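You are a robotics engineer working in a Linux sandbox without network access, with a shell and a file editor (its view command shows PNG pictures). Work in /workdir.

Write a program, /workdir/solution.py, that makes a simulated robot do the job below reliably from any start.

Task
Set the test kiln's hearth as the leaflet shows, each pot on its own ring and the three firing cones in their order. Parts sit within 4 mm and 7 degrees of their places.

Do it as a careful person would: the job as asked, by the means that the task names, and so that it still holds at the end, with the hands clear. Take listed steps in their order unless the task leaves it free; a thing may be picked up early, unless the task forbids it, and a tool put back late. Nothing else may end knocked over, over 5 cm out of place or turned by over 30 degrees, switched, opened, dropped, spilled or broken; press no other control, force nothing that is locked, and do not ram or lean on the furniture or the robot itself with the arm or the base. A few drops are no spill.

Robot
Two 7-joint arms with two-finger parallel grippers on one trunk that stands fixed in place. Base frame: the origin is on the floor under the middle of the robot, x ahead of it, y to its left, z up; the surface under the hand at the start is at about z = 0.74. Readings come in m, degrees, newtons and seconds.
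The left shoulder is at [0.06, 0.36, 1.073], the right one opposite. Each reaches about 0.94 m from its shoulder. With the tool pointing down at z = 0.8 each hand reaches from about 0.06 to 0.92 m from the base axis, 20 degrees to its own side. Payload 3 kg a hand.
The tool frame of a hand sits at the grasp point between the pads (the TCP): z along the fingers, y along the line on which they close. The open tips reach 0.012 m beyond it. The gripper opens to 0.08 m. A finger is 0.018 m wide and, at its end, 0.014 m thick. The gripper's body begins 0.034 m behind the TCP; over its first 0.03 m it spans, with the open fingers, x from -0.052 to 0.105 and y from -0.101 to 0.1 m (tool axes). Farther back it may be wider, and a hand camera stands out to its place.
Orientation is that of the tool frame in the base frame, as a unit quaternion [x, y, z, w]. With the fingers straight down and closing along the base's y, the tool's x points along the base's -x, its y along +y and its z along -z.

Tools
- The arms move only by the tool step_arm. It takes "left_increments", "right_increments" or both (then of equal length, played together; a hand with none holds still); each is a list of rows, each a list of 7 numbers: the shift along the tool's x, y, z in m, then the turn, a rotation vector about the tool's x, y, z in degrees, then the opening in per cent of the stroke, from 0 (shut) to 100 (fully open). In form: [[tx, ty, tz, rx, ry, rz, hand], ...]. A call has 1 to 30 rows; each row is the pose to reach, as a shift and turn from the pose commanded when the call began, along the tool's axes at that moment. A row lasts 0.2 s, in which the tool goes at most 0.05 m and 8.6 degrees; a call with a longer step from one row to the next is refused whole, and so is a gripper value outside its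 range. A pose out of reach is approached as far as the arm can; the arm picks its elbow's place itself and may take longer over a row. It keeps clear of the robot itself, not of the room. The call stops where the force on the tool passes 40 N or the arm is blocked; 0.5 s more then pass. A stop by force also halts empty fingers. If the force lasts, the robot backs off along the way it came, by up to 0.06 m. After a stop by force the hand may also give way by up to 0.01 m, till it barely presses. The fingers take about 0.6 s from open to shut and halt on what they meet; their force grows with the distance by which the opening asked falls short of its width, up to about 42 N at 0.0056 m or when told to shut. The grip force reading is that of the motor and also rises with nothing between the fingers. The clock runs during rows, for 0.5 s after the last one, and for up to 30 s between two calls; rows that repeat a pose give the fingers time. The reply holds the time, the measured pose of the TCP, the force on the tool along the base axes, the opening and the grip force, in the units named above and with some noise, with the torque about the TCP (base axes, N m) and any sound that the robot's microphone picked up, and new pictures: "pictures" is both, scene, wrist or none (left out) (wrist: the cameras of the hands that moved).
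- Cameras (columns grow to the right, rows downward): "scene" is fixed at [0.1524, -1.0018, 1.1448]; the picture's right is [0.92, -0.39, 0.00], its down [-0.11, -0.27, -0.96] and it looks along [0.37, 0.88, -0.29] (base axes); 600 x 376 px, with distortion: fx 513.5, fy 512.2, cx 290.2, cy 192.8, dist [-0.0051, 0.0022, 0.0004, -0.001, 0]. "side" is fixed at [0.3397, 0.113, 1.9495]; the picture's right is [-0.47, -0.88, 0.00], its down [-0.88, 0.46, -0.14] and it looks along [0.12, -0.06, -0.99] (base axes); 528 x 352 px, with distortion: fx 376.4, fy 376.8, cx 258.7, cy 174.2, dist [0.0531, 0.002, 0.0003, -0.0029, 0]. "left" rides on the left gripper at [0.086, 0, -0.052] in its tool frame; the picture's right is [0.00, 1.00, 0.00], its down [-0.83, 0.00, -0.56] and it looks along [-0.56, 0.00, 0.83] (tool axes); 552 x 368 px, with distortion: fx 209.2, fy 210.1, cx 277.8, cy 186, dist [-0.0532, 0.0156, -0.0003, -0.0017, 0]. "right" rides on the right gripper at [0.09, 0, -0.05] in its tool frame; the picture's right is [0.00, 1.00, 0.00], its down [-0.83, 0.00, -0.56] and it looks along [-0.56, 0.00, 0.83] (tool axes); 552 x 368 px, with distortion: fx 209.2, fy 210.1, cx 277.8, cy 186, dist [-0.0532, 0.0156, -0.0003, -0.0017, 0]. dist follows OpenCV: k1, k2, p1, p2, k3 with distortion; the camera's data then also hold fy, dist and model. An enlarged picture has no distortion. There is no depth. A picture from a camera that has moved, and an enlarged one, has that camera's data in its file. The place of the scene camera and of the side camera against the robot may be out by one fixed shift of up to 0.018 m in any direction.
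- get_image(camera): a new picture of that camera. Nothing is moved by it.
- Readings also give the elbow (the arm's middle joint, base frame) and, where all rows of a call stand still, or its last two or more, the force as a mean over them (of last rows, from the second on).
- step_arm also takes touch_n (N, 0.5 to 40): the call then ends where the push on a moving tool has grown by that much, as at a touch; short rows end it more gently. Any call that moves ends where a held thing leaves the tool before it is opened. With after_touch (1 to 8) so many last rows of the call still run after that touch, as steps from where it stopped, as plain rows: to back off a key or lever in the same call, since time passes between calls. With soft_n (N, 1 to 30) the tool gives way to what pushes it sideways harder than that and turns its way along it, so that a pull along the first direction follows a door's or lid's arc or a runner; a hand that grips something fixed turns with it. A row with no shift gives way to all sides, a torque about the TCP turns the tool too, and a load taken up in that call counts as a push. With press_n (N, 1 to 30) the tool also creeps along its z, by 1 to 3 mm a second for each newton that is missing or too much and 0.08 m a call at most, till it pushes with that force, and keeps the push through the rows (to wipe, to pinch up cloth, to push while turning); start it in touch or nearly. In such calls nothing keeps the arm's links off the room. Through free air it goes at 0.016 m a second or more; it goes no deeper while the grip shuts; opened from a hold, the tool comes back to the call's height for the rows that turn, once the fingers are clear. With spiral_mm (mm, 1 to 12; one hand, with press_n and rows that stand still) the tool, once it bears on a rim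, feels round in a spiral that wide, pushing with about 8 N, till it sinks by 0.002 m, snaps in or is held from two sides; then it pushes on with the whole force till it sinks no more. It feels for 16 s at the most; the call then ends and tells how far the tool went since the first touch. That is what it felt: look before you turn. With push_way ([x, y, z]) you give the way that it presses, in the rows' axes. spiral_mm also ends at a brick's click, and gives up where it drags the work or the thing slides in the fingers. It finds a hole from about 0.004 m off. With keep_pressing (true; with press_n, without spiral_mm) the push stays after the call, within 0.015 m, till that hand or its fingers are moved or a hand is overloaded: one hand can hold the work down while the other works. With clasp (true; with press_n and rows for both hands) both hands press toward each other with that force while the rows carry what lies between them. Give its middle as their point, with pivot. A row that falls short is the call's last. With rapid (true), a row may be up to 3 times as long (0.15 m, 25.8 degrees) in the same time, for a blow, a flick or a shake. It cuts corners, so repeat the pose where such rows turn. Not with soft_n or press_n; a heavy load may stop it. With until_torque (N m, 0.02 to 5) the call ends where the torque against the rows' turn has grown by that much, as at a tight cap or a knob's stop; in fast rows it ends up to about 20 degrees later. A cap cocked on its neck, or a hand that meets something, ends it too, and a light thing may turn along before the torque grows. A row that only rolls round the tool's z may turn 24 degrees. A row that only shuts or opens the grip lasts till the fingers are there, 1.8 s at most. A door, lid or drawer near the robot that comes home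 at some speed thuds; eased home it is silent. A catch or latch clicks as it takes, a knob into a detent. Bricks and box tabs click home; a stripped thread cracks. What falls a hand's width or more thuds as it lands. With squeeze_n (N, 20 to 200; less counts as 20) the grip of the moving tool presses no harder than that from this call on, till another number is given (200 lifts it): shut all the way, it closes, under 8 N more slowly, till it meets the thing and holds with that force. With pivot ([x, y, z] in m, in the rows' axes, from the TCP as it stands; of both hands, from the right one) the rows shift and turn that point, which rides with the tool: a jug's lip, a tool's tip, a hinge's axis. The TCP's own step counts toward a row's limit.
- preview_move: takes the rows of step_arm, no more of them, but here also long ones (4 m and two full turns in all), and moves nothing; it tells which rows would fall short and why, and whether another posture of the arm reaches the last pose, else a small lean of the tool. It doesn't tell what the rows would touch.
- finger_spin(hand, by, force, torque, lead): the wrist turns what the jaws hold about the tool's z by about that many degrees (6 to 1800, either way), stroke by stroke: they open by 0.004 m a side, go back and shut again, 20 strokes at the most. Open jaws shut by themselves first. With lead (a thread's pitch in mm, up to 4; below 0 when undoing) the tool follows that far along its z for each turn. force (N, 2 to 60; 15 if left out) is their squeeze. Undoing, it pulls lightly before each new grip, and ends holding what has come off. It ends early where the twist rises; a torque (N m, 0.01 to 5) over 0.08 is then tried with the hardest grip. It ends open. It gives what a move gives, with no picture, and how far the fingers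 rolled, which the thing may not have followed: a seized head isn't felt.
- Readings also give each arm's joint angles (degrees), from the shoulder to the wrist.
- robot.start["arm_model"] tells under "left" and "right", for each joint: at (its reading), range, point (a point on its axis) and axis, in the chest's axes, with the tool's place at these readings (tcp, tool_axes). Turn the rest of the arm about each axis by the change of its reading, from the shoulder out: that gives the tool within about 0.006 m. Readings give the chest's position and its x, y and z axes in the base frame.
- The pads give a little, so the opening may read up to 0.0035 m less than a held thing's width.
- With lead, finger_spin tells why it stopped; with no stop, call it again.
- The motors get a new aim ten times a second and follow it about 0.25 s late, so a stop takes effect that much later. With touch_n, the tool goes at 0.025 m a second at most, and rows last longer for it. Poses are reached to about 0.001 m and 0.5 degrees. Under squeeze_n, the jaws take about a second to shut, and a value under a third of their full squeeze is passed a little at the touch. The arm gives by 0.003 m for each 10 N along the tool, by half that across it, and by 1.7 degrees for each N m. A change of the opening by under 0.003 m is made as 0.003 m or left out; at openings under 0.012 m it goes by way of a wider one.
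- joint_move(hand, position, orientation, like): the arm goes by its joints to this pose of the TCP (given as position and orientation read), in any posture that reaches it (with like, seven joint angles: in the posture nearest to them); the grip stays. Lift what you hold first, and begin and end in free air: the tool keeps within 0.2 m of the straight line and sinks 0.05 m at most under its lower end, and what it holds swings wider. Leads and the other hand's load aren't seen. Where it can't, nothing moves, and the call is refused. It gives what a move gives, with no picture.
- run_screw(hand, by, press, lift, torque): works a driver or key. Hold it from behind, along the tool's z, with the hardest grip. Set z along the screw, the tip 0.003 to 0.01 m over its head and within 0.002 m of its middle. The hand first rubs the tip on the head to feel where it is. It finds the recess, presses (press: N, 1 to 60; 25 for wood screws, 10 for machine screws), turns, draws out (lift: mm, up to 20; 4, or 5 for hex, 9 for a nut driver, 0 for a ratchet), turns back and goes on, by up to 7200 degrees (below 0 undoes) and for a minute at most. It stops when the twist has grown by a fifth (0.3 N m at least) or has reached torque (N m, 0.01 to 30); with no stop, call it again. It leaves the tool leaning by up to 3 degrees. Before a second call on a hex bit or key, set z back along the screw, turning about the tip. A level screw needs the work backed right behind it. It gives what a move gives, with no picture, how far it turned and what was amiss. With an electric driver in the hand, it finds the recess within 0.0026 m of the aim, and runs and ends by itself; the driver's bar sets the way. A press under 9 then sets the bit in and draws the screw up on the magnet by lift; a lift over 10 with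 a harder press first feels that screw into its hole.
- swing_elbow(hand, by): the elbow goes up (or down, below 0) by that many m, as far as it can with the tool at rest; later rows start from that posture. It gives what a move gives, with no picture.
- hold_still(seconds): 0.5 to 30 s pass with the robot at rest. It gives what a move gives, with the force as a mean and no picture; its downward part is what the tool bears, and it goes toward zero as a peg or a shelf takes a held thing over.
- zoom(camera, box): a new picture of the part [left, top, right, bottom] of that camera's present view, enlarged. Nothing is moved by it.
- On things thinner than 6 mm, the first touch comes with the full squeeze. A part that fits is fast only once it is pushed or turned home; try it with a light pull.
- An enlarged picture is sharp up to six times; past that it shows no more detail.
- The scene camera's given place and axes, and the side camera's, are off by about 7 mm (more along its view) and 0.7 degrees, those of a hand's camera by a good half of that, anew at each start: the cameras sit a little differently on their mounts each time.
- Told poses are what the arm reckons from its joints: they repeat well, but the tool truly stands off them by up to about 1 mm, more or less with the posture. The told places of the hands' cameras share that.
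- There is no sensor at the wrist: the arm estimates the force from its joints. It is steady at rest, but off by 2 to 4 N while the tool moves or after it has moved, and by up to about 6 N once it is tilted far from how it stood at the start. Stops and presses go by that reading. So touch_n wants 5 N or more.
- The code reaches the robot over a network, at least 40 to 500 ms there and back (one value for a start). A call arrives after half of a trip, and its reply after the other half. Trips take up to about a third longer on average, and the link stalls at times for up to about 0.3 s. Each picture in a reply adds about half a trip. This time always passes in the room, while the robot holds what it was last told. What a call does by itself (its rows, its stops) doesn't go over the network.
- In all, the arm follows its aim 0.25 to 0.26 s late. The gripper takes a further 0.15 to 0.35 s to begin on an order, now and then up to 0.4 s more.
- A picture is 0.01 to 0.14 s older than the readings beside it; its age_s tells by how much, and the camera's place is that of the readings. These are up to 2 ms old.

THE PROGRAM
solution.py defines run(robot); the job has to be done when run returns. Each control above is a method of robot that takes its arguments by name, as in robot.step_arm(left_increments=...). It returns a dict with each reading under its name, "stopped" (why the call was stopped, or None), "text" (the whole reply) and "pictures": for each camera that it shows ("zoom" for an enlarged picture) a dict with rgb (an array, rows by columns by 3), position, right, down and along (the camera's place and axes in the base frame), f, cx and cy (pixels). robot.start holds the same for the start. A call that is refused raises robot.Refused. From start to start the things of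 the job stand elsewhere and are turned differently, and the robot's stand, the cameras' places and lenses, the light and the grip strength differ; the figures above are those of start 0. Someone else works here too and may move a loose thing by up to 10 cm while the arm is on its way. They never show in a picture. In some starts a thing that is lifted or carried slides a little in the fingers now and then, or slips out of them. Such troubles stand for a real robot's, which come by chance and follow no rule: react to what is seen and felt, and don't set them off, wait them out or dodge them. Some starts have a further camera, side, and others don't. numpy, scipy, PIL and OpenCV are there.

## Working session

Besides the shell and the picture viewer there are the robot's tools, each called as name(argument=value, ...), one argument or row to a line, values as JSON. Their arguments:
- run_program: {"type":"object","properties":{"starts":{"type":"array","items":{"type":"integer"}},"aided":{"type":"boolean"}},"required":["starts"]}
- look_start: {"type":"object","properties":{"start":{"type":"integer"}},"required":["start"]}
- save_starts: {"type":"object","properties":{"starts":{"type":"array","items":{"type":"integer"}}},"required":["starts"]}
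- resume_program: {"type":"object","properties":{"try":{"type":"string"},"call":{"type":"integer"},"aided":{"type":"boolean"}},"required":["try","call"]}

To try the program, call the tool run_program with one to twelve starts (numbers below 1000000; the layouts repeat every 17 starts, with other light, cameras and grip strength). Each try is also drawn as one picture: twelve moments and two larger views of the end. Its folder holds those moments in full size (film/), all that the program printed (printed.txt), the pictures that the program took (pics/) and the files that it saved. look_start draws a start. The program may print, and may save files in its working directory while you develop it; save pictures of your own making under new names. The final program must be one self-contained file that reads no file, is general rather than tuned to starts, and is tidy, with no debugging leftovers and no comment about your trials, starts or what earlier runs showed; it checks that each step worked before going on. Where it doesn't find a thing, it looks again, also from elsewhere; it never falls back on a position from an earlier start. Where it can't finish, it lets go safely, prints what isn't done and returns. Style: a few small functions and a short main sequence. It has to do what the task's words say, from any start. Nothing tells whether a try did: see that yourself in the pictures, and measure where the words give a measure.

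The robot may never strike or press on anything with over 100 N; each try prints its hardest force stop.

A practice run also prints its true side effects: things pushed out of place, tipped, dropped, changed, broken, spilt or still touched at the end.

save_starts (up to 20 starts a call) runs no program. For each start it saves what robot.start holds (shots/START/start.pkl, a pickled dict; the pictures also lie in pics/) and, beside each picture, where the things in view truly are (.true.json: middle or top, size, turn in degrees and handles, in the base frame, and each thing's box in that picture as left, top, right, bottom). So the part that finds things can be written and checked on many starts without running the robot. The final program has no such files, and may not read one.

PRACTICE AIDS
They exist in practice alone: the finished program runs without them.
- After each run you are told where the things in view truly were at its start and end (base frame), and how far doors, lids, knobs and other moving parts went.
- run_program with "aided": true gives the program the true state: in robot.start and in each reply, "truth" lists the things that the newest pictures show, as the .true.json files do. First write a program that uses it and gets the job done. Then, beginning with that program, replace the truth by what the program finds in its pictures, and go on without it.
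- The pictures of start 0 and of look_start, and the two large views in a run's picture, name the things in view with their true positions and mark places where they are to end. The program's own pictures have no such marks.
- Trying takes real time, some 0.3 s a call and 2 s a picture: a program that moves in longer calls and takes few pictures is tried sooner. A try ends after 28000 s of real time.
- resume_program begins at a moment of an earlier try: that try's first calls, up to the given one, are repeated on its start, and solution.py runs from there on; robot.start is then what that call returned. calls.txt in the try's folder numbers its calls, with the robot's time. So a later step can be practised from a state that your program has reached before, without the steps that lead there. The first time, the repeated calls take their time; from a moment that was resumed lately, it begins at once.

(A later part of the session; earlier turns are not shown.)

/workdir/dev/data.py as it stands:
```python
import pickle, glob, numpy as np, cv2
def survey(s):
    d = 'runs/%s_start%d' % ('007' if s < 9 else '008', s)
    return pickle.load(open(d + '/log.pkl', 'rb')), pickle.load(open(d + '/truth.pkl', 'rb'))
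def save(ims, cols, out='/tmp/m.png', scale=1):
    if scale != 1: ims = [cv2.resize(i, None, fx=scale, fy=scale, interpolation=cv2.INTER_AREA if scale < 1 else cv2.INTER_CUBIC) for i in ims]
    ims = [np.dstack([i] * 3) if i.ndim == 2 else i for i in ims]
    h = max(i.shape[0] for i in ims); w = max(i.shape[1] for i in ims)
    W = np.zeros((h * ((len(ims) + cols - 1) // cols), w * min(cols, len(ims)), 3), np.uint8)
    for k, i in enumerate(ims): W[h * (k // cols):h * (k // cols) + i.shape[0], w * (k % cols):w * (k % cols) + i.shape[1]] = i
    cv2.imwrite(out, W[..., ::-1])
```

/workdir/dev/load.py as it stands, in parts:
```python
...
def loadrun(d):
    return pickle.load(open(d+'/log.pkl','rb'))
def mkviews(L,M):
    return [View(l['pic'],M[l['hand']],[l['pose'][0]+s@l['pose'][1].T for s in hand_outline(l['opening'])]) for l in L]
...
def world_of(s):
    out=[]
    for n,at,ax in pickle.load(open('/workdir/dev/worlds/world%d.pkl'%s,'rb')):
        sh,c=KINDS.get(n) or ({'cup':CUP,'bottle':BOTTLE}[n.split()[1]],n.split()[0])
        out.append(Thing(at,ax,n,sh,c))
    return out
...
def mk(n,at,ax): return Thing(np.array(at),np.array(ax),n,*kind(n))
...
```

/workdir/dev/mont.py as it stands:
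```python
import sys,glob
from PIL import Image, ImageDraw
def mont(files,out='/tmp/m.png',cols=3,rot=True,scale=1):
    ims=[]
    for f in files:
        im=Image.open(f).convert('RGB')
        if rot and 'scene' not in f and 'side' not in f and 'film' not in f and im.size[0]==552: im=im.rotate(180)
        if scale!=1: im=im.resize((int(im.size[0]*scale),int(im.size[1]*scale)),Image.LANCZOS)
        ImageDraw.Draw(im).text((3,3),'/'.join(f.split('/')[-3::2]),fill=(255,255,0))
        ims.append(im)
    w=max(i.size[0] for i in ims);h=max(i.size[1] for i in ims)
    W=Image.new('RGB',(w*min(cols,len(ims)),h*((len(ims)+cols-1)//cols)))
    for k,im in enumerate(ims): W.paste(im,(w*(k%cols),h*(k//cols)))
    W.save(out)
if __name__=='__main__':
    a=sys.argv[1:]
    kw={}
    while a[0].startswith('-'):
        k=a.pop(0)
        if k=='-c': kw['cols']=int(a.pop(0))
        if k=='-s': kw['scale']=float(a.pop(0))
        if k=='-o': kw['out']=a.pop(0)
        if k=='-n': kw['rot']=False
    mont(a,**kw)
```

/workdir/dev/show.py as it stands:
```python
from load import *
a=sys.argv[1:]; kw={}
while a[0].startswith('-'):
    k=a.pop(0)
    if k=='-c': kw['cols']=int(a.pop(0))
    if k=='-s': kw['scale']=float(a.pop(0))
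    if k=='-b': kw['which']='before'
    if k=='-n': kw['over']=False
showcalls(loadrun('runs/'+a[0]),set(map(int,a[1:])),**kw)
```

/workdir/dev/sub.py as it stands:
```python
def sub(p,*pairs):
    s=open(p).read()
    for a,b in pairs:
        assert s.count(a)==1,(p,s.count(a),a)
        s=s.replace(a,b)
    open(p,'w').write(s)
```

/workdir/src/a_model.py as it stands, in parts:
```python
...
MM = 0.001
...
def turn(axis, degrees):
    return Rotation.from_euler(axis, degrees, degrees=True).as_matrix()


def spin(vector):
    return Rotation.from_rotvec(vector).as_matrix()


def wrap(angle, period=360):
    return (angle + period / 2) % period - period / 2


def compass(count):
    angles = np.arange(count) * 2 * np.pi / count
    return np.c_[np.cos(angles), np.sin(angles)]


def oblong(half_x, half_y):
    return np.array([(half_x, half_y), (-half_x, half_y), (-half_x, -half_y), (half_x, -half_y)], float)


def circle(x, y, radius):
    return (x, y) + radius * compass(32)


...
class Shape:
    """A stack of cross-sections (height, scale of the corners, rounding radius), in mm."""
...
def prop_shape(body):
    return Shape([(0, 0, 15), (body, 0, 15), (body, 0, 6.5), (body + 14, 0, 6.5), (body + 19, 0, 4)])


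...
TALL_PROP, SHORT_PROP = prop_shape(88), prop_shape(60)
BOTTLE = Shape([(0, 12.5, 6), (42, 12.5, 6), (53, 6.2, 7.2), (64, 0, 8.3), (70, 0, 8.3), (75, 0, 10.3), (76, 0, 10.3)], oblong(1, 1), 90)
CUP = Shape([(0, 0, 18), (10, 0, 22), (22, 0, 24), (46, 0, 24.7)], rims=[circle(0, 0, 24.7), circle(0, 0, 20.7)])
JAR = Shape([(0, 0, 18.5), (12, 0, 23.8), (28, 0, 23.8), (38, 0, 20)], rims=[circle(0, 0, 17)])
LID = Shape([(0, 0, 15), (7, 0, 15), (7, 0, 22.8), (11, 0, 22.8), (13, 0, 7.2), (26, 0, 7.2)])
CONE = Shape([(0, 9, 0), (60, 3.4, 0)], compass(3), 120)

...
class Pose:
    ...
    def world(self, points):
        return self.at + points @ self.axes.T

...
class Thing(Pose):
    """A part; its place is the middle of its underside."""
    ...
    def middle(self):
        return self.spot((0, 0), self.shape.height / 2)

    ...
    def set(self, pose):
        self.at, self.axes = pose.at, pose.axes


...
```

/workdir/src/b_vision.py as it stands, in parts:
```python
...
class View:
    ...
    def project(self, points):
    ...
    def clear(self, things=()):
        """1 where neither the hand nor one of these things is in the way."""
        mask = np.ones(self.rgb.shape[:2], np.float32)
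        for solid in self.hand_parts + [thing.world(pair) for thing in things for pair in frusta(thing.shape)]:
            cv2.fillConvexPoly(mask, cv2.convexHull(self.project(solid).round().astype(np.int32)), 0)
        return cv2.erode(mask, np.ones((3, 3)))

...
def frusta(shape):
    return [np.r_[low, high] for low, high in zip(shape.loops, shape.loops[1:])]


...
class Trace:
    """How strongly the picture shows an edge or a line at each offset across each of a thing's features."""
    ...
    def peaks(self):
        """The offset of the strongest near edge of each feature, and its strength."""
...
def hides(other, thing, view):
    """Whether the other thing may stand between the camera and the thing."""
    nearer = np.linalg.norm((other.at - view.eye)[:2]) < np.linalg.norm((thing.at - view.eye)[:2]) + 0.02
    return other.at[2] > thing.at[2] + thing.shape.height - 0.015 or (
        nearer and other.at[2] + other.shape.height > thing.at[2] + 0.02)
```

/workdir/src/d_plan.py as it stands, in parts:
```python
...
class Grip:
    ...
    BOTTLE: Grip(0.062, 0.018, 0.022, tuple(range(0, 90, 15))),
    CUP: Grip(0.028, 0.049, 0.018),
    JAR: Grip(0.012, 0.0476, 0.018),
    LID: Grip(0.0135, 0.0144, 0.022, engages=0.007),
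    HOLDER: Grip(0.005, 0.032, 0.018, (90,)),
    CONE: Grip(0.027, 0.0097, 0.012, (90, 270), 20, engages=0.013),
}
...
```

View /workdir/runs/016_start0/film.png

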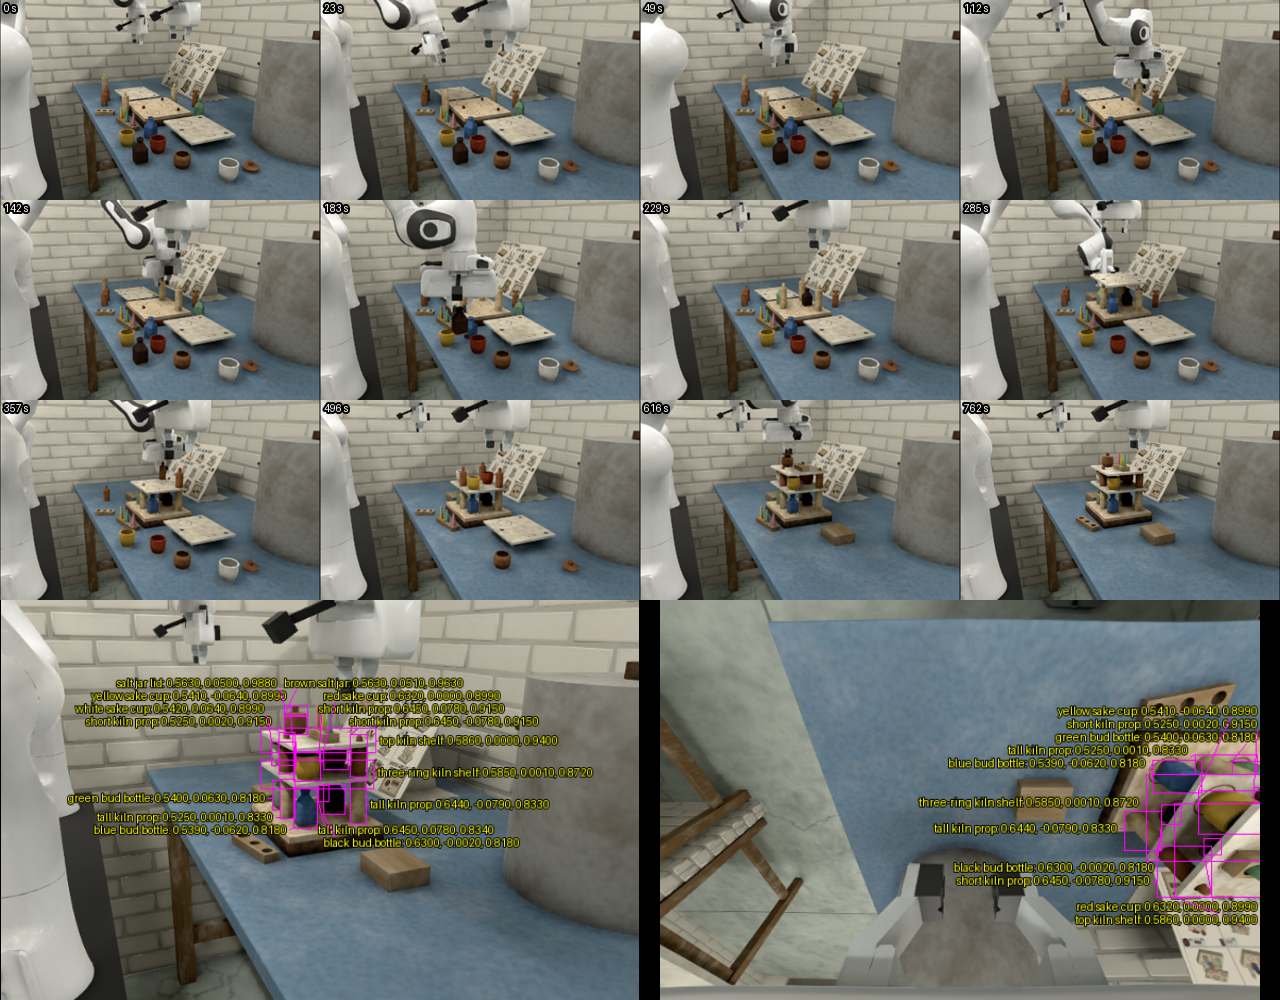

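```bash
cd /workdir; python3 dev/show.py -c 3 016_start0 217 230 236 322 328 333 337 343 348
```

```text
(no output)
```

View /tmp/m.png

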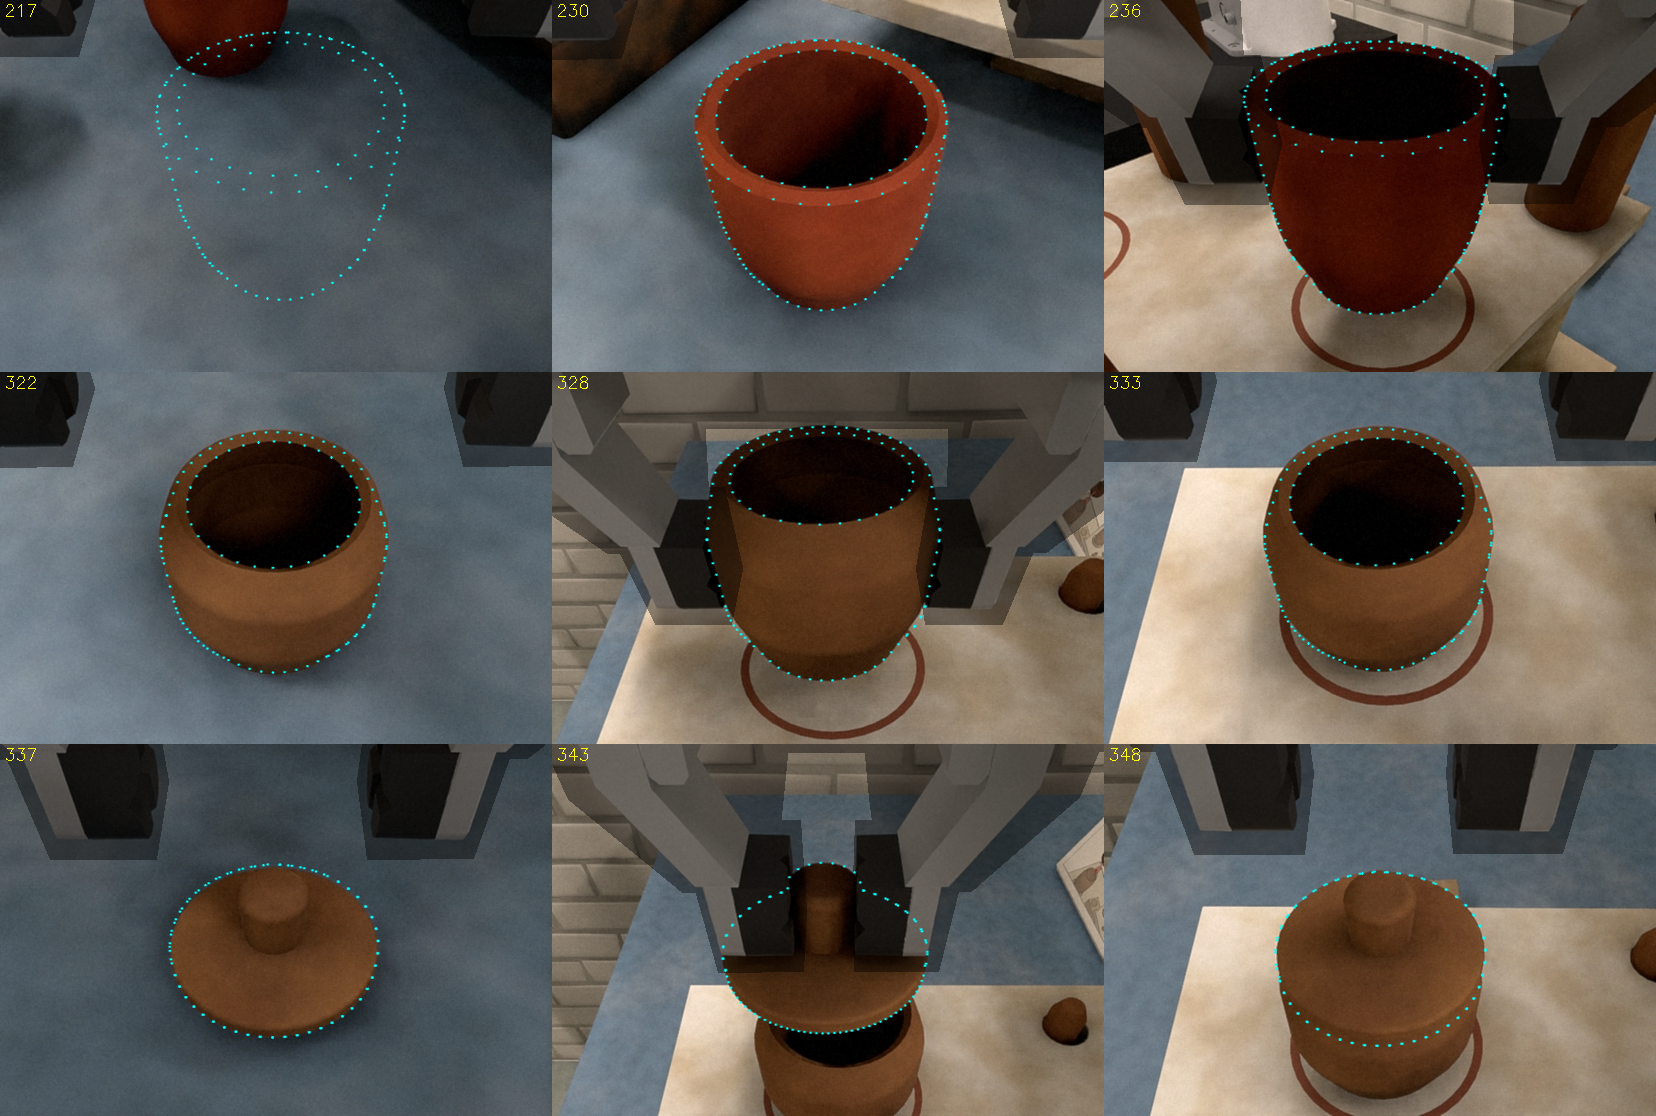

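```bash
cd /workdir; python3 dev/show.py -c 3 016_start0 352 358 363 367 373 378 382 388 393 413 419 424
```

```text
(no output)
```

View /tmp/m.png

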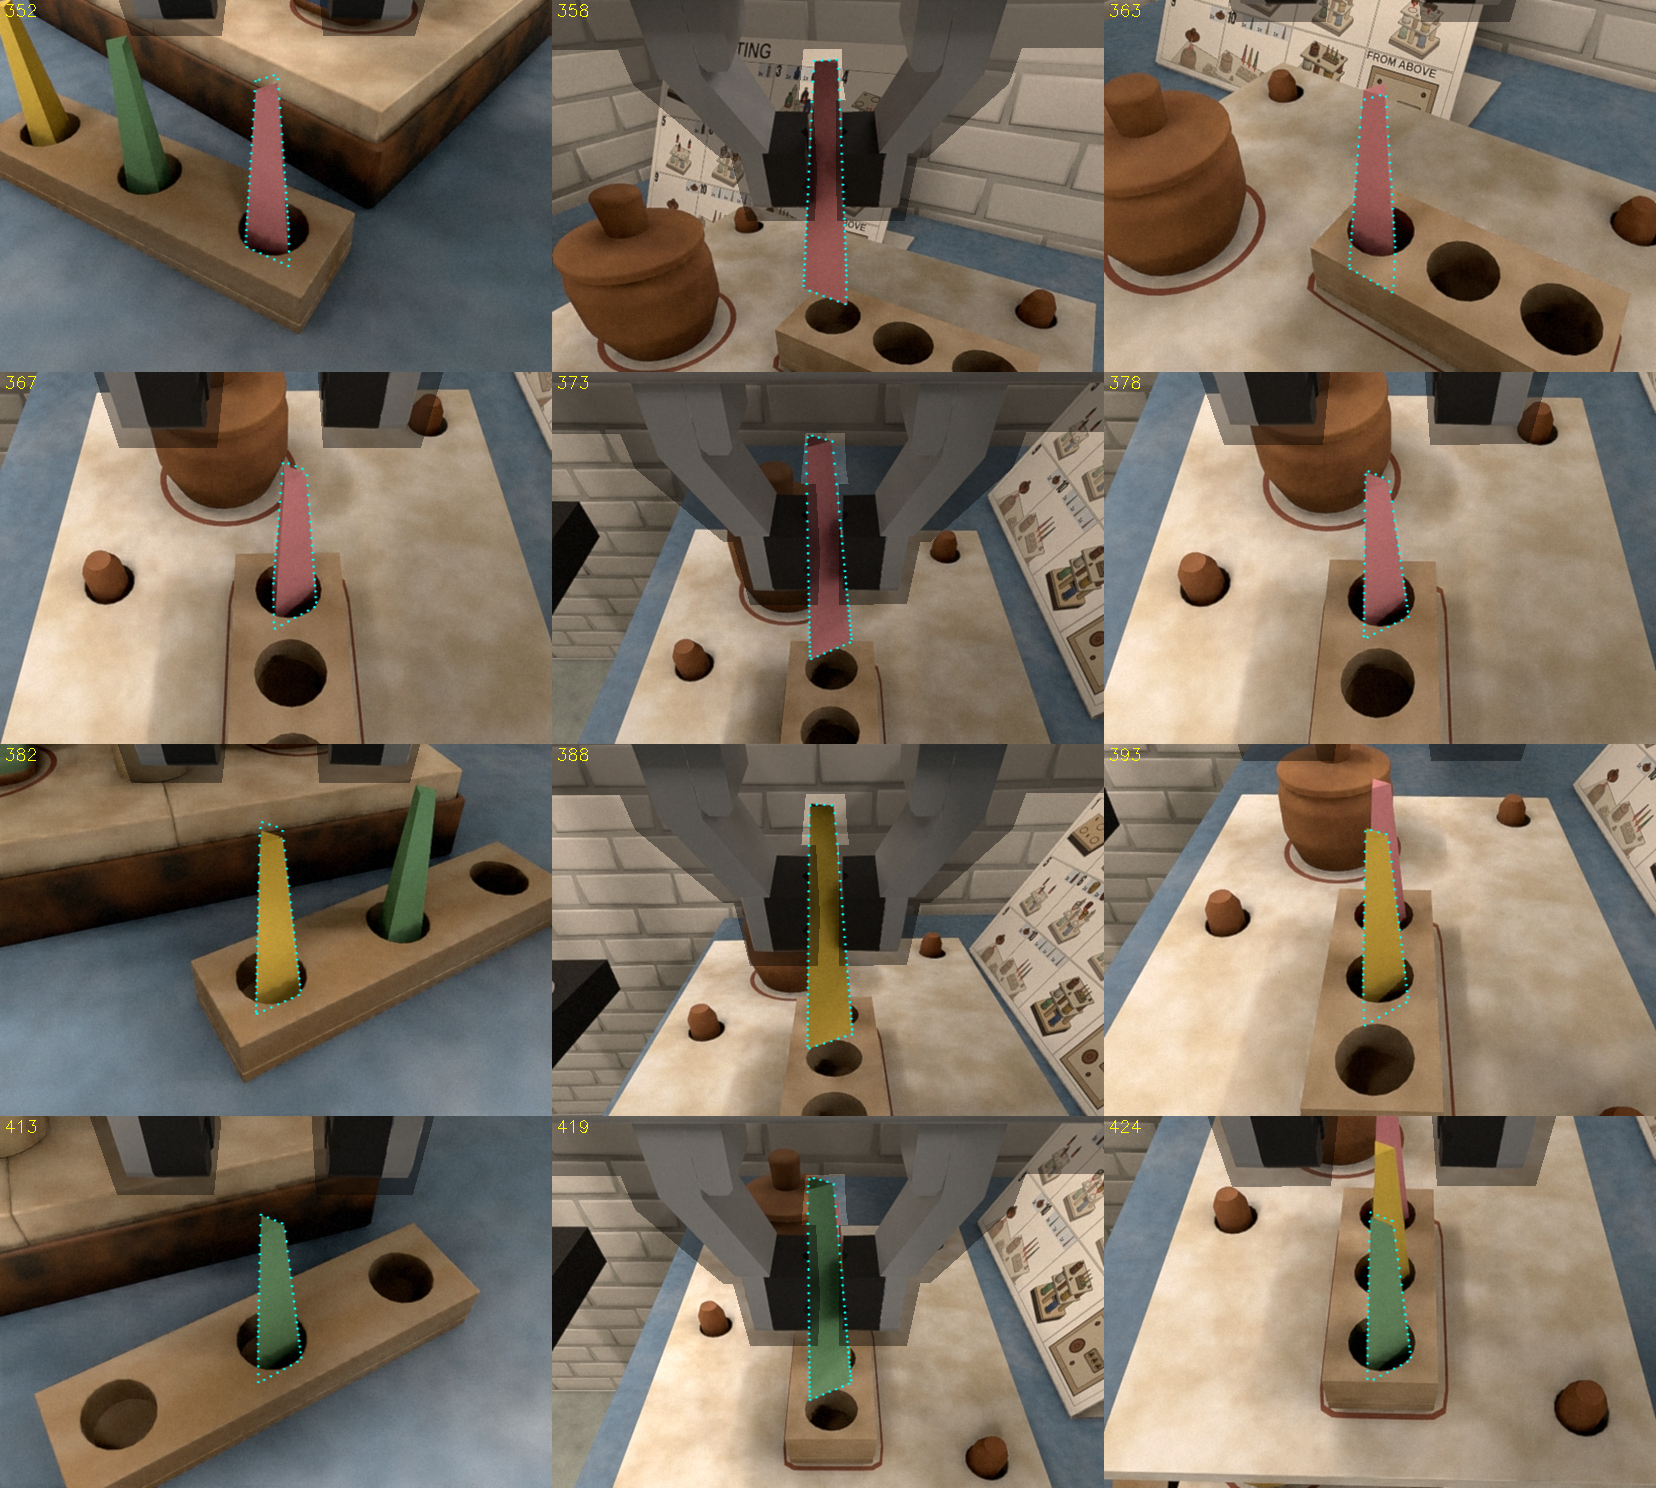

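```bash
cd /workdir; cat > dev/refine.py <<'EOF'
from load import *
RUNS=sys.argv[2:]
def mkshape(kind,p):
    if kind=='bottle':
        return Shape([(0,p[0],p[1]),(p[2],p[3],p[4]),(p[5],p[3],p[4]),(p[6],p[7],p[8]),(p[9],0,p[10]),(p[11],0,p[10]),(p[12],0,p[13]),(76,0,p[14])],oblong(1,1),90,rims=[circle(0,0,p[15])] if 0 else [])
    if kind=='cup': return Shape([(0,0,p[0]),(p[1],0,p[2]),(p[3],0,p[4]),(p[6],0,p[5])],rims=[circle(0,0,p[5]),circle(0,0,p[7])])
    if kind=='jar': return Shape([(0,0,p[0]),(p[1],0,p[2]),(p[3],0,p[4]),(p[6],0,p[5])],rims=[circle(0,0,p[7])])
    if kind=='lid': return Shape([(0,0,15),(p[0],0,15),(p[0],0,p[1]),(p[2],0,p[1]),(p[3],0,p[4]),(p[5],0,p[4])])
    if kind=='cone': return Shape([(0,p[0],0),(p[1],p[2],0)],compass(3),120)
    if 'prop' in kind: return Shape([(0,0,p[0]),(p[1],0,p[0]),(p[1],0,p[2]),(p[1]+p[3],0,p[2]),(p[1]+p[4],0,p[5])])
P0={'bottle':[11.5,6,3,12.5,6,44,54,6.2,7.2,64,8.3,70,73.5,10.3,9.5],'cup':[18,10,22,22,24,24.7,46,20.7],'jar':[18.5,12,23.8,28,23.8,20,38,17],'lid':[7,22.8,11,13,7.2,26],'cone':[9,60,3.4],'tall prop':[15,88,6.5,14,19,4],'short prop':[15,60,6.5,14,19,4]}
K=sys.argv[1]; p0=np.array(P0[K],float); items=[]
for r in RUNS:
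    D=loadrun('runs/'+r)
    for l in D['log']:
        for f in l.get('fits',[]):
            if f['name'].endswith(K) and f['share']>0.5:
                held=f['play'][2]>0
                if K=='cone' and not held: continue
                t=mk(f['name'],*f['after'])
                if held:
                    t0=mk(f['name'],*f['before']); t=t0
                tr=[o for o in (l['truth'] or []) if np.linalg.norm(np.array(o['centre'])-t.middle)<0.008 and K.split()[-1] in o['name']]
                if K!='cone' and not tr: continue
                if tr:
                    o=min(tr,key=lambda o:abs(o['centre'][2]-t.middle[2]))
                    if o['tilt']>1: continue
                    yaw=t.yaw+wrap(o['yaw']-t.yaw,90) if K=='bottle' else t.yaw
                    t.set(Pose(np.r_[np.array(o['centre'][:2])+(0.0004,0.0005),t.at[2] if not held else o['centre'][2]-t.shape.height/2],turn('z',yaw)))
                else: t.set(mk(f['name'],*f['after']))
                v=mkviews([l],D['mounts'])[0]
                known=[mk(*k) for k in f['known']]
                items.append((v,t,held,v.clear([o for o in known if hides(o,t,v)])))
print(len(items),'views')
n=len(p0); x=np.zeros(n+6*len(items))
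def things(x):
    sh=mkshape(K,p0+x[:n]); out=[]
    for k,(v,t,held,m) in enumerate(items):
        d=x[n+6*k:n+6*k+6]; out.append(Thing(t.at+d[:3]*MM,spin(np.radians(d[3:]))@t.axes,t.name,sh,t.colour))
    return out
def sd(t,v,px):
    best=np.full(len(px),-1e9)
    for s in frusta(t.shape):
        h=cv2.convexHull(v.project(t.world(s)).astype(np.float32))[:,0].astype(float); e=np.roll(h,-1,0)-h; nn=np.c_[e[:,1],-e[:,0]]/(np.linalg.norm(e,axis=1)[:,None]+1e-9)
        best=np.maximum(best,-((px[:,None]-h)*nn).sum(2).max(1))
    return best
def rimd(t,v,px):
    out=[]
    for rim in t.shape.rims:
        r=np.linalg.norm(rim[0]); h=v.project(t.world(np.c_[MM*r*compass(180),np.full(180,t.shape.height)])); e=np.roll(h,-1,0)-h; nn=np.c_[e[:,1],-e[:,0]]/np.linalg.norm(e,axis=1)[:,None]
        k=np.linalg.norm(px[:,None]-h,axis=2).argmin(1); out.append(((px-h[k])*nn[k]).sum(1))
    return out
for it in range(4):
    obs=[]
    for (v,_,held,m),t in zip(items,things(x)):
        tr=Trace(t,v,m,0.0015 if it<2 else 0.0008); off,st=tr.peaks(); px=tr.pixels+tr.normals*(off*tr.scale)[:,None]
        on=np.abs(sd(t,v,tr.pixels))<0.6; which=np.where(on,0,1+np.argmin(np.abs(np.array(rimd(t,v,tr.pixels))),0) if t.shape.rims else 0)
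        ok=st>0.4; obs.append((px[ok],which[ok],st[ok],tr.scale))
    def res(x):
        out=[]
        for (v,_,held,m),t,(px,which,st,sc) in zip(items,things(x),obs):
            d=np.array([sd(t,v,px)]+rimd(t,v,px))[which,np.arange(len(px))]; out.append(st*d/sc/0.0004)
        pri=np.concatenate([x[n+6*k:n+6*k+6]/np.array([.6,.6,.5 if it_[2] else .2,.7 if it_[2] else .1,.7 if it_[2] else .1,.7 if K=='bottle' else 2]) for k,it_ in enumerate(items)])
        return np.concatenate(out+[pri,x[:n]/3])
    from scipy.sparse import lil_matrix
    m=len(res(x)); S=lil_matrix((m,len(x))); S[:,:n]=1; r0=0
    for k,o in enumerate(obs): S[r0:r0+len(o[0]),n+6*k:n+6*k+6]=1; r0+=len(o[0])
    for k in range(6*len(items)): S[r0+k,n+k]=1
    x=least_squares(lambda y:res(y-100),x+100,jac_sparsity=S,loss='soft_l1',diff_step=0.0005,max_nfev=12).x-100
    r=res(x)[:r0]; print(it,np.round(p0+x[:n],1).tolist(),'med mm %.2f'%(np.median(np.abs(r))*0.4/0.7))
print('pose rms',np.round(np.sqrt((x[n:].reshape(-1,6)**2).mean(0)),2))
EOF
export OMP_NUM_THREADS=1; (for k in bottle cup cone; do echo $k; python3 dev/refine.py $k 014_start0 016_start0; done > /tmp/a.txt 2>&1 & for k in jar lid 'tall prop' 'short prop'; do echo $k; python3 dev/refine.py "$k" 014_start0 016_start0; done > /tmp/b.txt 2>&1; wait); cat /tmp/a.txt /tmp/b.txt
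python3 - <<'EOF'
import pickle
D=pickle.load(open('runs/016_start0/log.pkl','rb'))
print([(l['call'],[t['centre'][:2] for t in l['truth'] if 'red' in t['name']]) for l in D['log'] if 150<l['call']<232])
EOF
```

```text
bottle
21 views
0 [9.4, 8.0, 6.6, 13.2, 5.2, 42.8, 46.0, 10.4, 8.0, 62.3, 8.8, 69.0, 74.7, 10.4, 9.6] med mm 0.11
1 [9.3, 8.1, 8.6, 12.7, 5.9, 42.7, 46.1, 10.5, 7.8, 62.4, 8.9, 69.4, 74.7, 10.5, 9.6] med mm 0.09
2 [9.2, 8.1, 9.2, 12.4, 6.3, 42.7, 46.1, 10.6, 7.7, 62.3, 8.9, 69.2, 74.7, 10.5, 9.6] med mm 0.09
3 [9.2, 8.1, 9.0, 12.4, 6.3, 42.7, 46.0, 10.5, 7.7, 62.7, 8.7, 68.2, 74.7, 10.5, 9.6] med mm 0.09
pose rms [0.42 0.36 0.29 0.15 0.25 0.29]
cup
9 views
0 [17.8, 15.5, 23.4, 22.3, 24.3, 24.9, 46.0, 20.8] med mm 0.06
1 [17.8, 15.5, 23.4, 22.8, 24.3, 24.9, 46.0, 20.8] med mm 0.06
2 [17.7, 15.5, 23.3, 23.2, 24.3, 24.9, 46.1, 20.8] med mm 0.05
3 [17.7, 15.5, 23.3, 22.9, 24.3, 24.9, 46.2, 20.7] med mm 0.06
pose rms [0.37 0.32 0.29 0.23 0.23 0.23]
cone
5 views
0 [9.2, 60.0, 3.2] med mm 0.05
1 [9.2, 60.0, 3.2] med mm 0.05
2 [9.2, 60.0, 3.2] med mm 0.05
3 [9.2, 60.0, 3.2] med mm 0.05
pose rms [0.06 0.05 0.04 0.02 0.08 0.4 ]
jar
3 views
0 [18.9, 14.1, 23.9, 29.8, 23.9, 20.8, 38.0, 17.1] med mm 0.05
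1 [18.9, 14.3, 23.9, 29.9, 23.9, 20.9, 38.0, 17.1] med mm 0.04
2 [18.9, 14.3, 23.9, 29.9, 23.9, 20.9, 38.0, 17.1] med mm 0.04
3 [18.9, 14.3, 23.9, 29.9, 23.9, 20.9, 38.0, 17.1] med mm 0.04
pose rms [0.12 0.15 0.06 0.22 0.02 0.12]
lid
3 views
0 [7.2, 22.9, 9.6, 13.0, 6.6, 25.5] med mm 0.06
1 [7.3, 22.9, 9.5, 13.0, 6.2, 25.8] med mm 0.10
2 [7.3, 22.9, 9.5, 13.0, 6.2, 25.7] med mm 0.10
3 [7.2, 22.9, 9.5, 13.0, 6.4, 25.6] med mm 0.09
pose rms [0.23 0.47 0.22 0.23 0.05 0.15]
tall prop
18 views
0 [15.1, 86.7, 6.5, 14.9, 19.9, 4.1] med mm 0.08
1 [15.1, 86.7, 6.5, 14.9, 20.0, 4.1] med mm 0.07
2 [15.1, 86.6, 6.5, 14.9, 20.0, 4.1] med mm 0.07
3 [15.1, 86.6, 6.5, 15.0, 20.0, 4.1] med mm 0.07
pose rms [0.46 0.46 0.5  0.22 0.25 0.18]
short prop
9 views
0 [15.0, 58.6, 6.5, 14.9, 20.1, 3.9] med mm 0.05
1 [15.0, 58.6, 6.5, 14.9, 20.0, 4.0] med mm 0.05
2 [15.0, 58.6, 6.5, 14.9, 20.0, 4.0] med mm 0.05
3 [15.0, 58.6, 6.5, 14.9, 20.0, 4.0] med mm 0.05
pose rms [0.45 0.31 0.44 0.09 0.14 0.19]
[(155, [[0.457, -0.3]]), (157, [[0.457, -0.3]]), (165, [[0.457, -0.3]]), (171, [[0.457, -0.3]]), (177, [[0.457, -0.3]]), (182, [[0.457, -0.3]]), (186, [[0.457, -0.3]]), (192, [[0.457, -0.3]]), (197, [[0.457, -0.3]]), (202, [[0.457, -0.3]]), (208, [[0.457, -0.3]]), (213, [[0.457, -0.3]]), (217, [[0.486, -0.205]]), (224, [[0.486, -0.205]]), (226, [[0.486, -0.205]]), (230, [[0.486, -0.205]])]
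```

```bash
cd /workdir; python3 - <<'EOF'
import sys; sys.path.insert(0,'dev')
from sub import sub
sub('src/a_model.py',
("[(0, 0, 15), (body, 0, 15), (body, 0, 6.5), (body + 14, 0, 6.5), (body + 19, 0, 4)]","[(0, 0, 15), (body - 1.4, 0, 15), (body, 0, 6.5), (body + 13.6, 0, 6.5), (body + 18.7, 0, 4)]"),
("BOTTLE = Shape([(0, 12.5, 6), (42, 12.5, 6), (53, 6.2, 7.2), (64, 0, 8.3), (70, 0, 8.3), (75, 0, 10.3), (76, 0, 10.3)], oblong(1, 1), 90)",
 "BOTTLE = Shape([(0, 9.2, 8.1), (9, 12.4, 6.3), (42.7, 12.4, 6.3), (46, 10.5, 7.7), (62.7, 0, 8.7), (68.2, 0, 8.7),\n                (74.7, 0, 10.5), (76, 0, 9.6)], oblong(1, 1), 90)"),
("[(0, 0, 18), (10, 0, 22), (22, 0, 24), (46, 0, 24.7)], rims=[circle(0, 0, 24.7)","[(0, 0, 17.7), (15.5, 0, 23.3), (23, 0, 24.3), (46, 0, 24.9)], rims=[circle(0, 0, 24.9)"),
("[(0, 0, 18.5), (12, 0, 23.8), (28, 0, 23.8), (38, 0, 20)], rims=[circle(0, 0, 17)]","[(0, 0, 18.9), (14.3, 0, 23.9), (29.9, 0, 23.9), (38, 0, 20.9)], rims=[circle(0, 0, 17.1)]"),
("[(0, 0, 15), (7, 0, 15), (7, 0, 22.8), (11, 0, 22.8), (13, 0, 7.2), (26, 0, 7.2)]","[(0, 0, 15), (7.2, 0, 15), (7.2, 0, 22.9), (9.5, 0, 22.9), (13, 0, 6.5), (26, 0, 6.5)]"),
("[(0, 9, 0), (60, 3.4, 0)]","[(0, 9.2, 0), (60, 3.2, 0)]"))
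sub('src/d_plan.py',("CUP: Grip(0.028, 0.049,","CUP: Grip(0.028, 0.048,"),("JAR: Grip(0.012, 0.0476","JAR: Grip(0.012, 0.047"),("Grip(0.0135, 0.0144,","Grip(0.0145, 0.013,"),("0.027, 0.0097","0.027, 0.0084"))
EOF
cat > dev/t12.py <<'EOF'
from load import *
D=loadrun('runs/'+sys.argv[1])
for l,v in zip(D['log'],mkviews(D['log'],D['mounts'])):
    r,g,b=np.log(v.rgb+12).transpose(2,0,1); tone=np.dstack([r-g,g-b,(r+g+b)/3]); bl=-tone[...,0]-tone[...,1]
    m=np.abs(bl-np.percentile(bl,92))<0.05
    s=''
    for f in l.get('fits',[])[:1]:
        t=mk(f['name'],*f['after']); ins=(v.clear()-v.clear([t]))>0.5; ins=cv2.erode(ins.astype(np.uint8),np.ones((9,9)))>0
        s='%s %s'%(t.name,np.round(np.median(tone[ins],0),2))
    print(l['call'],l['hand'],'wide' if 'dist' in l['pic'] else 'zoom',np.round(np.median(tone[m],0),2),'mean %.0f'%v.rgb.mean(),s)
EOF
python3 dev/t12.py 016_start0 | grep -v "prop" | head -70
```

```text
4 left wide [-0.19 -0.1   4.68] mean 112 
6 left wide [-0.19 -0.1   4.67] mean 119 
8 left wide [-0.19 -0.1   4.6 ] mean 104 
10 left wide [-0.19 -0.1   4.66] mean 120 
12 left zoom [-0.19 -0.1   4.53] mean 122 
14 left zoom [-0.19 -0.11  4.51] mean 130 
16 left zoom [-0.19 -0.11  4.74] mean 129 
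18 left zoom [-0.21 -0.1   4.43] mean 124 
20 left zoom [-0.17 -0.1   4.75] mean 136 
25 right wide [-0.11 -0.07  4.82] mean 116 
27 right wide [-0.11 -0.07  4.76] mean 114 
29 right wide [-0.11 -0.07  4.77] mean 117 
31 right wide [-0.12 -0.08  4.67] mean 113 
33 right zoom [-0.14 -0.07  4.3 ] mean 97 
35 right zoom [-0.13 -0.08  4.42] mean 129 
37 right zoom [-0.11 -0.07  4.75] mean 124 
39 right zoom [-0.14 -0.07  4.41] mean 117 
41 right zoom [-0.09 -0.07  4.74] mean 131 
91 right zoom [-0.11 -0.07  4.64] mean 74 black bottle [0.38 0.29 3.47]
97 right zoom [-0.14 -0.07  4.38] mean 99 black bottle [0.45 0.2  2.9 ]
102 right zoom [-0.15 -0.07  4.22] mean 93 black bottle [0.46 0.25 3.  ]
109 right zoom [-0.12 -0.07  4.58] mean 78 green bottle [-0.2   0.34  4.31]
115 right zoom [-0.12 -0.08  4.69] mean 95 green bottle [-0.2   0.35  4.31]
120 right zoom [-0.12 -0.08  4.65] mean 97 green bottle [-0.18  0.33  4.37]
126 left zoom [-0.38 -0.3   4.04] mean 86 blue bottle [-0.42 -0.31  3.91]
132 left zoom [-0.36 -0.3   3.94] mean 89 blue bottle [-0.4  -0.32  3.8 ]
137 left zoom [-0.29 -0.24  4.23] mean 89 blue bottle [-0.33 -0.3   4.21]
141 left zoom [-0.19 -0.1   4.62] mean 105 three-ring shelf [0.04 0.12 5.21]
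155 right zoom [-0.12 -0.08  4.61] mean 122 three-ring shelf [0.1  0.14 5.35]
157 right zoom [-0.12 -0.08  4.61] mean 122 three-ring shelf [0.1  0.14 5.3 ]
165 right zoom [-0.13 -0.08  4.52] mean 108 three-ring shelf [0.11 0.15 5.21]
217 right zoom [-0.13 -0.08  4.39] mean 76 red cup [-0.11 -0.07  4.54]
224 right wide [-0.11 -0.08  4.88] mean 106 
226 right wide [-0.11 -0.08  4.77] mean 96 
230 right zoom [-0.11 -0.07  4.64] mean 77 red cup [0.82 0.45 3.96]
236 right zoom [0.03 0.   2.55] mean 85 red cup [1.09 0.44 3.29]
241 right zoom [0.08 0.05 2.68] mean 90 red cup [0.94 0.37 3.24]
246 right zoom [-0.12 -0.07  4.58] mean 86 white cup [0.09 0.13 4.57]
252 right zoom [-0.12 -0.08  4.74] mean 84 white cup [0.1  0.15 4.47]
257 right zoom [-0.11 -0.07  4.77] mean 96 white cup [0.1  0.16 4.52]
262 right zoom [-0.11 -0.06  4.54] mean 75 yellow cup [0.29 0.92 4.1 ]
268 right zoom [0.05 0.05 5.18] mean 82 yellow cup [0.3  0.91 4.14]
273 right zoom [-0.07 -0.06  4.86] mean 79 yellow cup [0.3  0.91 4.01]
276 right zoom [-0.12 -0.08  4.67] mean 104 top shelf [0.11 0.14 5.19]
290 left zoom [-0.18 -0.1   4.64] mean 131 top shelf [0.03 0.11 5.41]
292 left zoom [-0.19 -0.1   4.56] mean 120 top shelf [0.03 0.11 5.34]
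300 left zoom [-0.19 -0.11  4.66] mean 133 top shelf [0.03 0.11 5.46]
307 left zoom [-0.2  -0.1   4.55] mean 84 cone holder [0.15 0.3  4.5 ]
313 left zoom [-0.02  0.07  4.92] mean 107 cone holder [0.18 0.35 4.26]
318 left zoom [-0.17 -0.1   4.81] mean 115 cone holder [0.15 0.29 4.43]
322 right zoom [-0.11 -0.07  4.7 ] mean 89 jar [0.42 0.46 4.07]
328 right zoom [0.06 0.07 4.96] mean 95 jar [0.46 0.52 4.02]
333 right zoom [-0.12 -0.08  4.8 ] mean 112 jar [0.44 0.48 3.99]
337 right zoom [-0.13 -0.08  4.5 ] mean 73 lid [0.42 0.48 4.26]
343 right zoom [-0.12 -0.07  4.65] mean 102 lid [0.45 0.55 3.98]
348 right zoom [-0.12 -0.08  4.75] mean 108 lid [0.43 0.49 4.25]
352 right zoom [-0.12 -0.07  4.54] mean 87 pink cone [0.47 0.02 4.8 ]
358 right zoom [0.06 0.08 4.97] mean 112 pink cone [0.51 0.06 4.66]
363 right zoom [-0.12 -0.07  4.65] mean 116 pink cone [0.5  0.05 4.78]
367 right zoom [-0.11 -0.07  4.88] mean 129 pink cone [0.47 0.02 4.85]
373 right zoom [-0.11 -0.07  4.55] mean 109 pink cone [0.49 0.02 4.47]
378 right zoom [-0.11 -0.07  4.8 ] mean 133 pink cone [0.47 0.02 4.87]
382 right zoom [-0.11 -0.07  4.77] mean 89 yellow cone [0.21 0.9  4.77]
388 right zoom [0.04 0.05 4.96] mean 126 yellow cone [0.21 0.95 4.55]
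393 right zoom [-0.11 -0.06  4.69] mean 140 yellow cone [0.21 0.88 4.78]
398 right zoom [-0.1  -0.07  4.91] mean 134 yellow cone [0.21 0.88 4.77]
404 right zoom [-0.1  -0.06  4.63] mean 118 yellow cone [0.21 0.94 4.42]
409 right zoom [-0.11 -0.07  4.82] mean 125 yellow cone [0.21 0.88 4.7 ]
413 right zoom [-0.11 -0.06  4.63] mean 89 green cone [-0.28  0.36  4.6 ]
419 right zoom [-0.1  -0.06  4.76] mean 136 green cone [-0.3   0.36  4.41]
```

```bash
cd /workdir; python3 dev/mont.py -n -c 2 /tmp/rel06.png /tmp/rel08.png /tmp/rel15.png /tmp/rel03.png; OMP_NUM_THREADS=1 python3 - <<'EOF'
import sys; sys.path.insert(0,'dev')
from load import *
for s in (3,6,8,15):
    W=world_of(s); print(s,W[0].at,[(t.name,np.round((t.at-W[0].at)[:2]*1000).tolist(),round(t.yaw)) for t in W[1:] if t.name in ('rack','holder','black bottle') or 'shelf' in t.name])
EOF
```

```text
3 [0.735 0.1   0.74 ] [('three-ring shelf', [108.0, 218.0], -6), ('top shelf', [34.0, -265.0], 0), ('black bottle', [35.0, -430.0], 16), ('rack', [-158.0, -61.0], -12), ('holder', [-177.0, 120.0], -52)]
6 [0.785 0.    0.74 ] [('three-ring shelf', [109.0, 228.0], 0), ('top shelf', [70.0, -251.0], -5), ('black bottle', [38.0, -521.0], 48), ('rack', [-181.0, -58.0], 1), ('holder', [-129.0, 70.0], -11)]
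8 [0.735 0.    0.74 ] [('three-ring shelf', [92.0, 247.0], -18), ('top shelf', [76.0, -220.0], 2), ('black bottle', [-45.0, -533.0], 0), ('rack', [-180.0, -65.0], 0), ('holder', [-147.0, 83.0], 14)]
15 [0.635 0.    0.74 ] [('three-ring shelf', [34.0, 283.0], 0), ('top shelf', [77.0, -305.0], 0), ('black bottle', [-113.0, -414.0], 24), ('rack', [-212.0, -28.0], 2), ('holder', [-165.0, 109.0], 75)]
```

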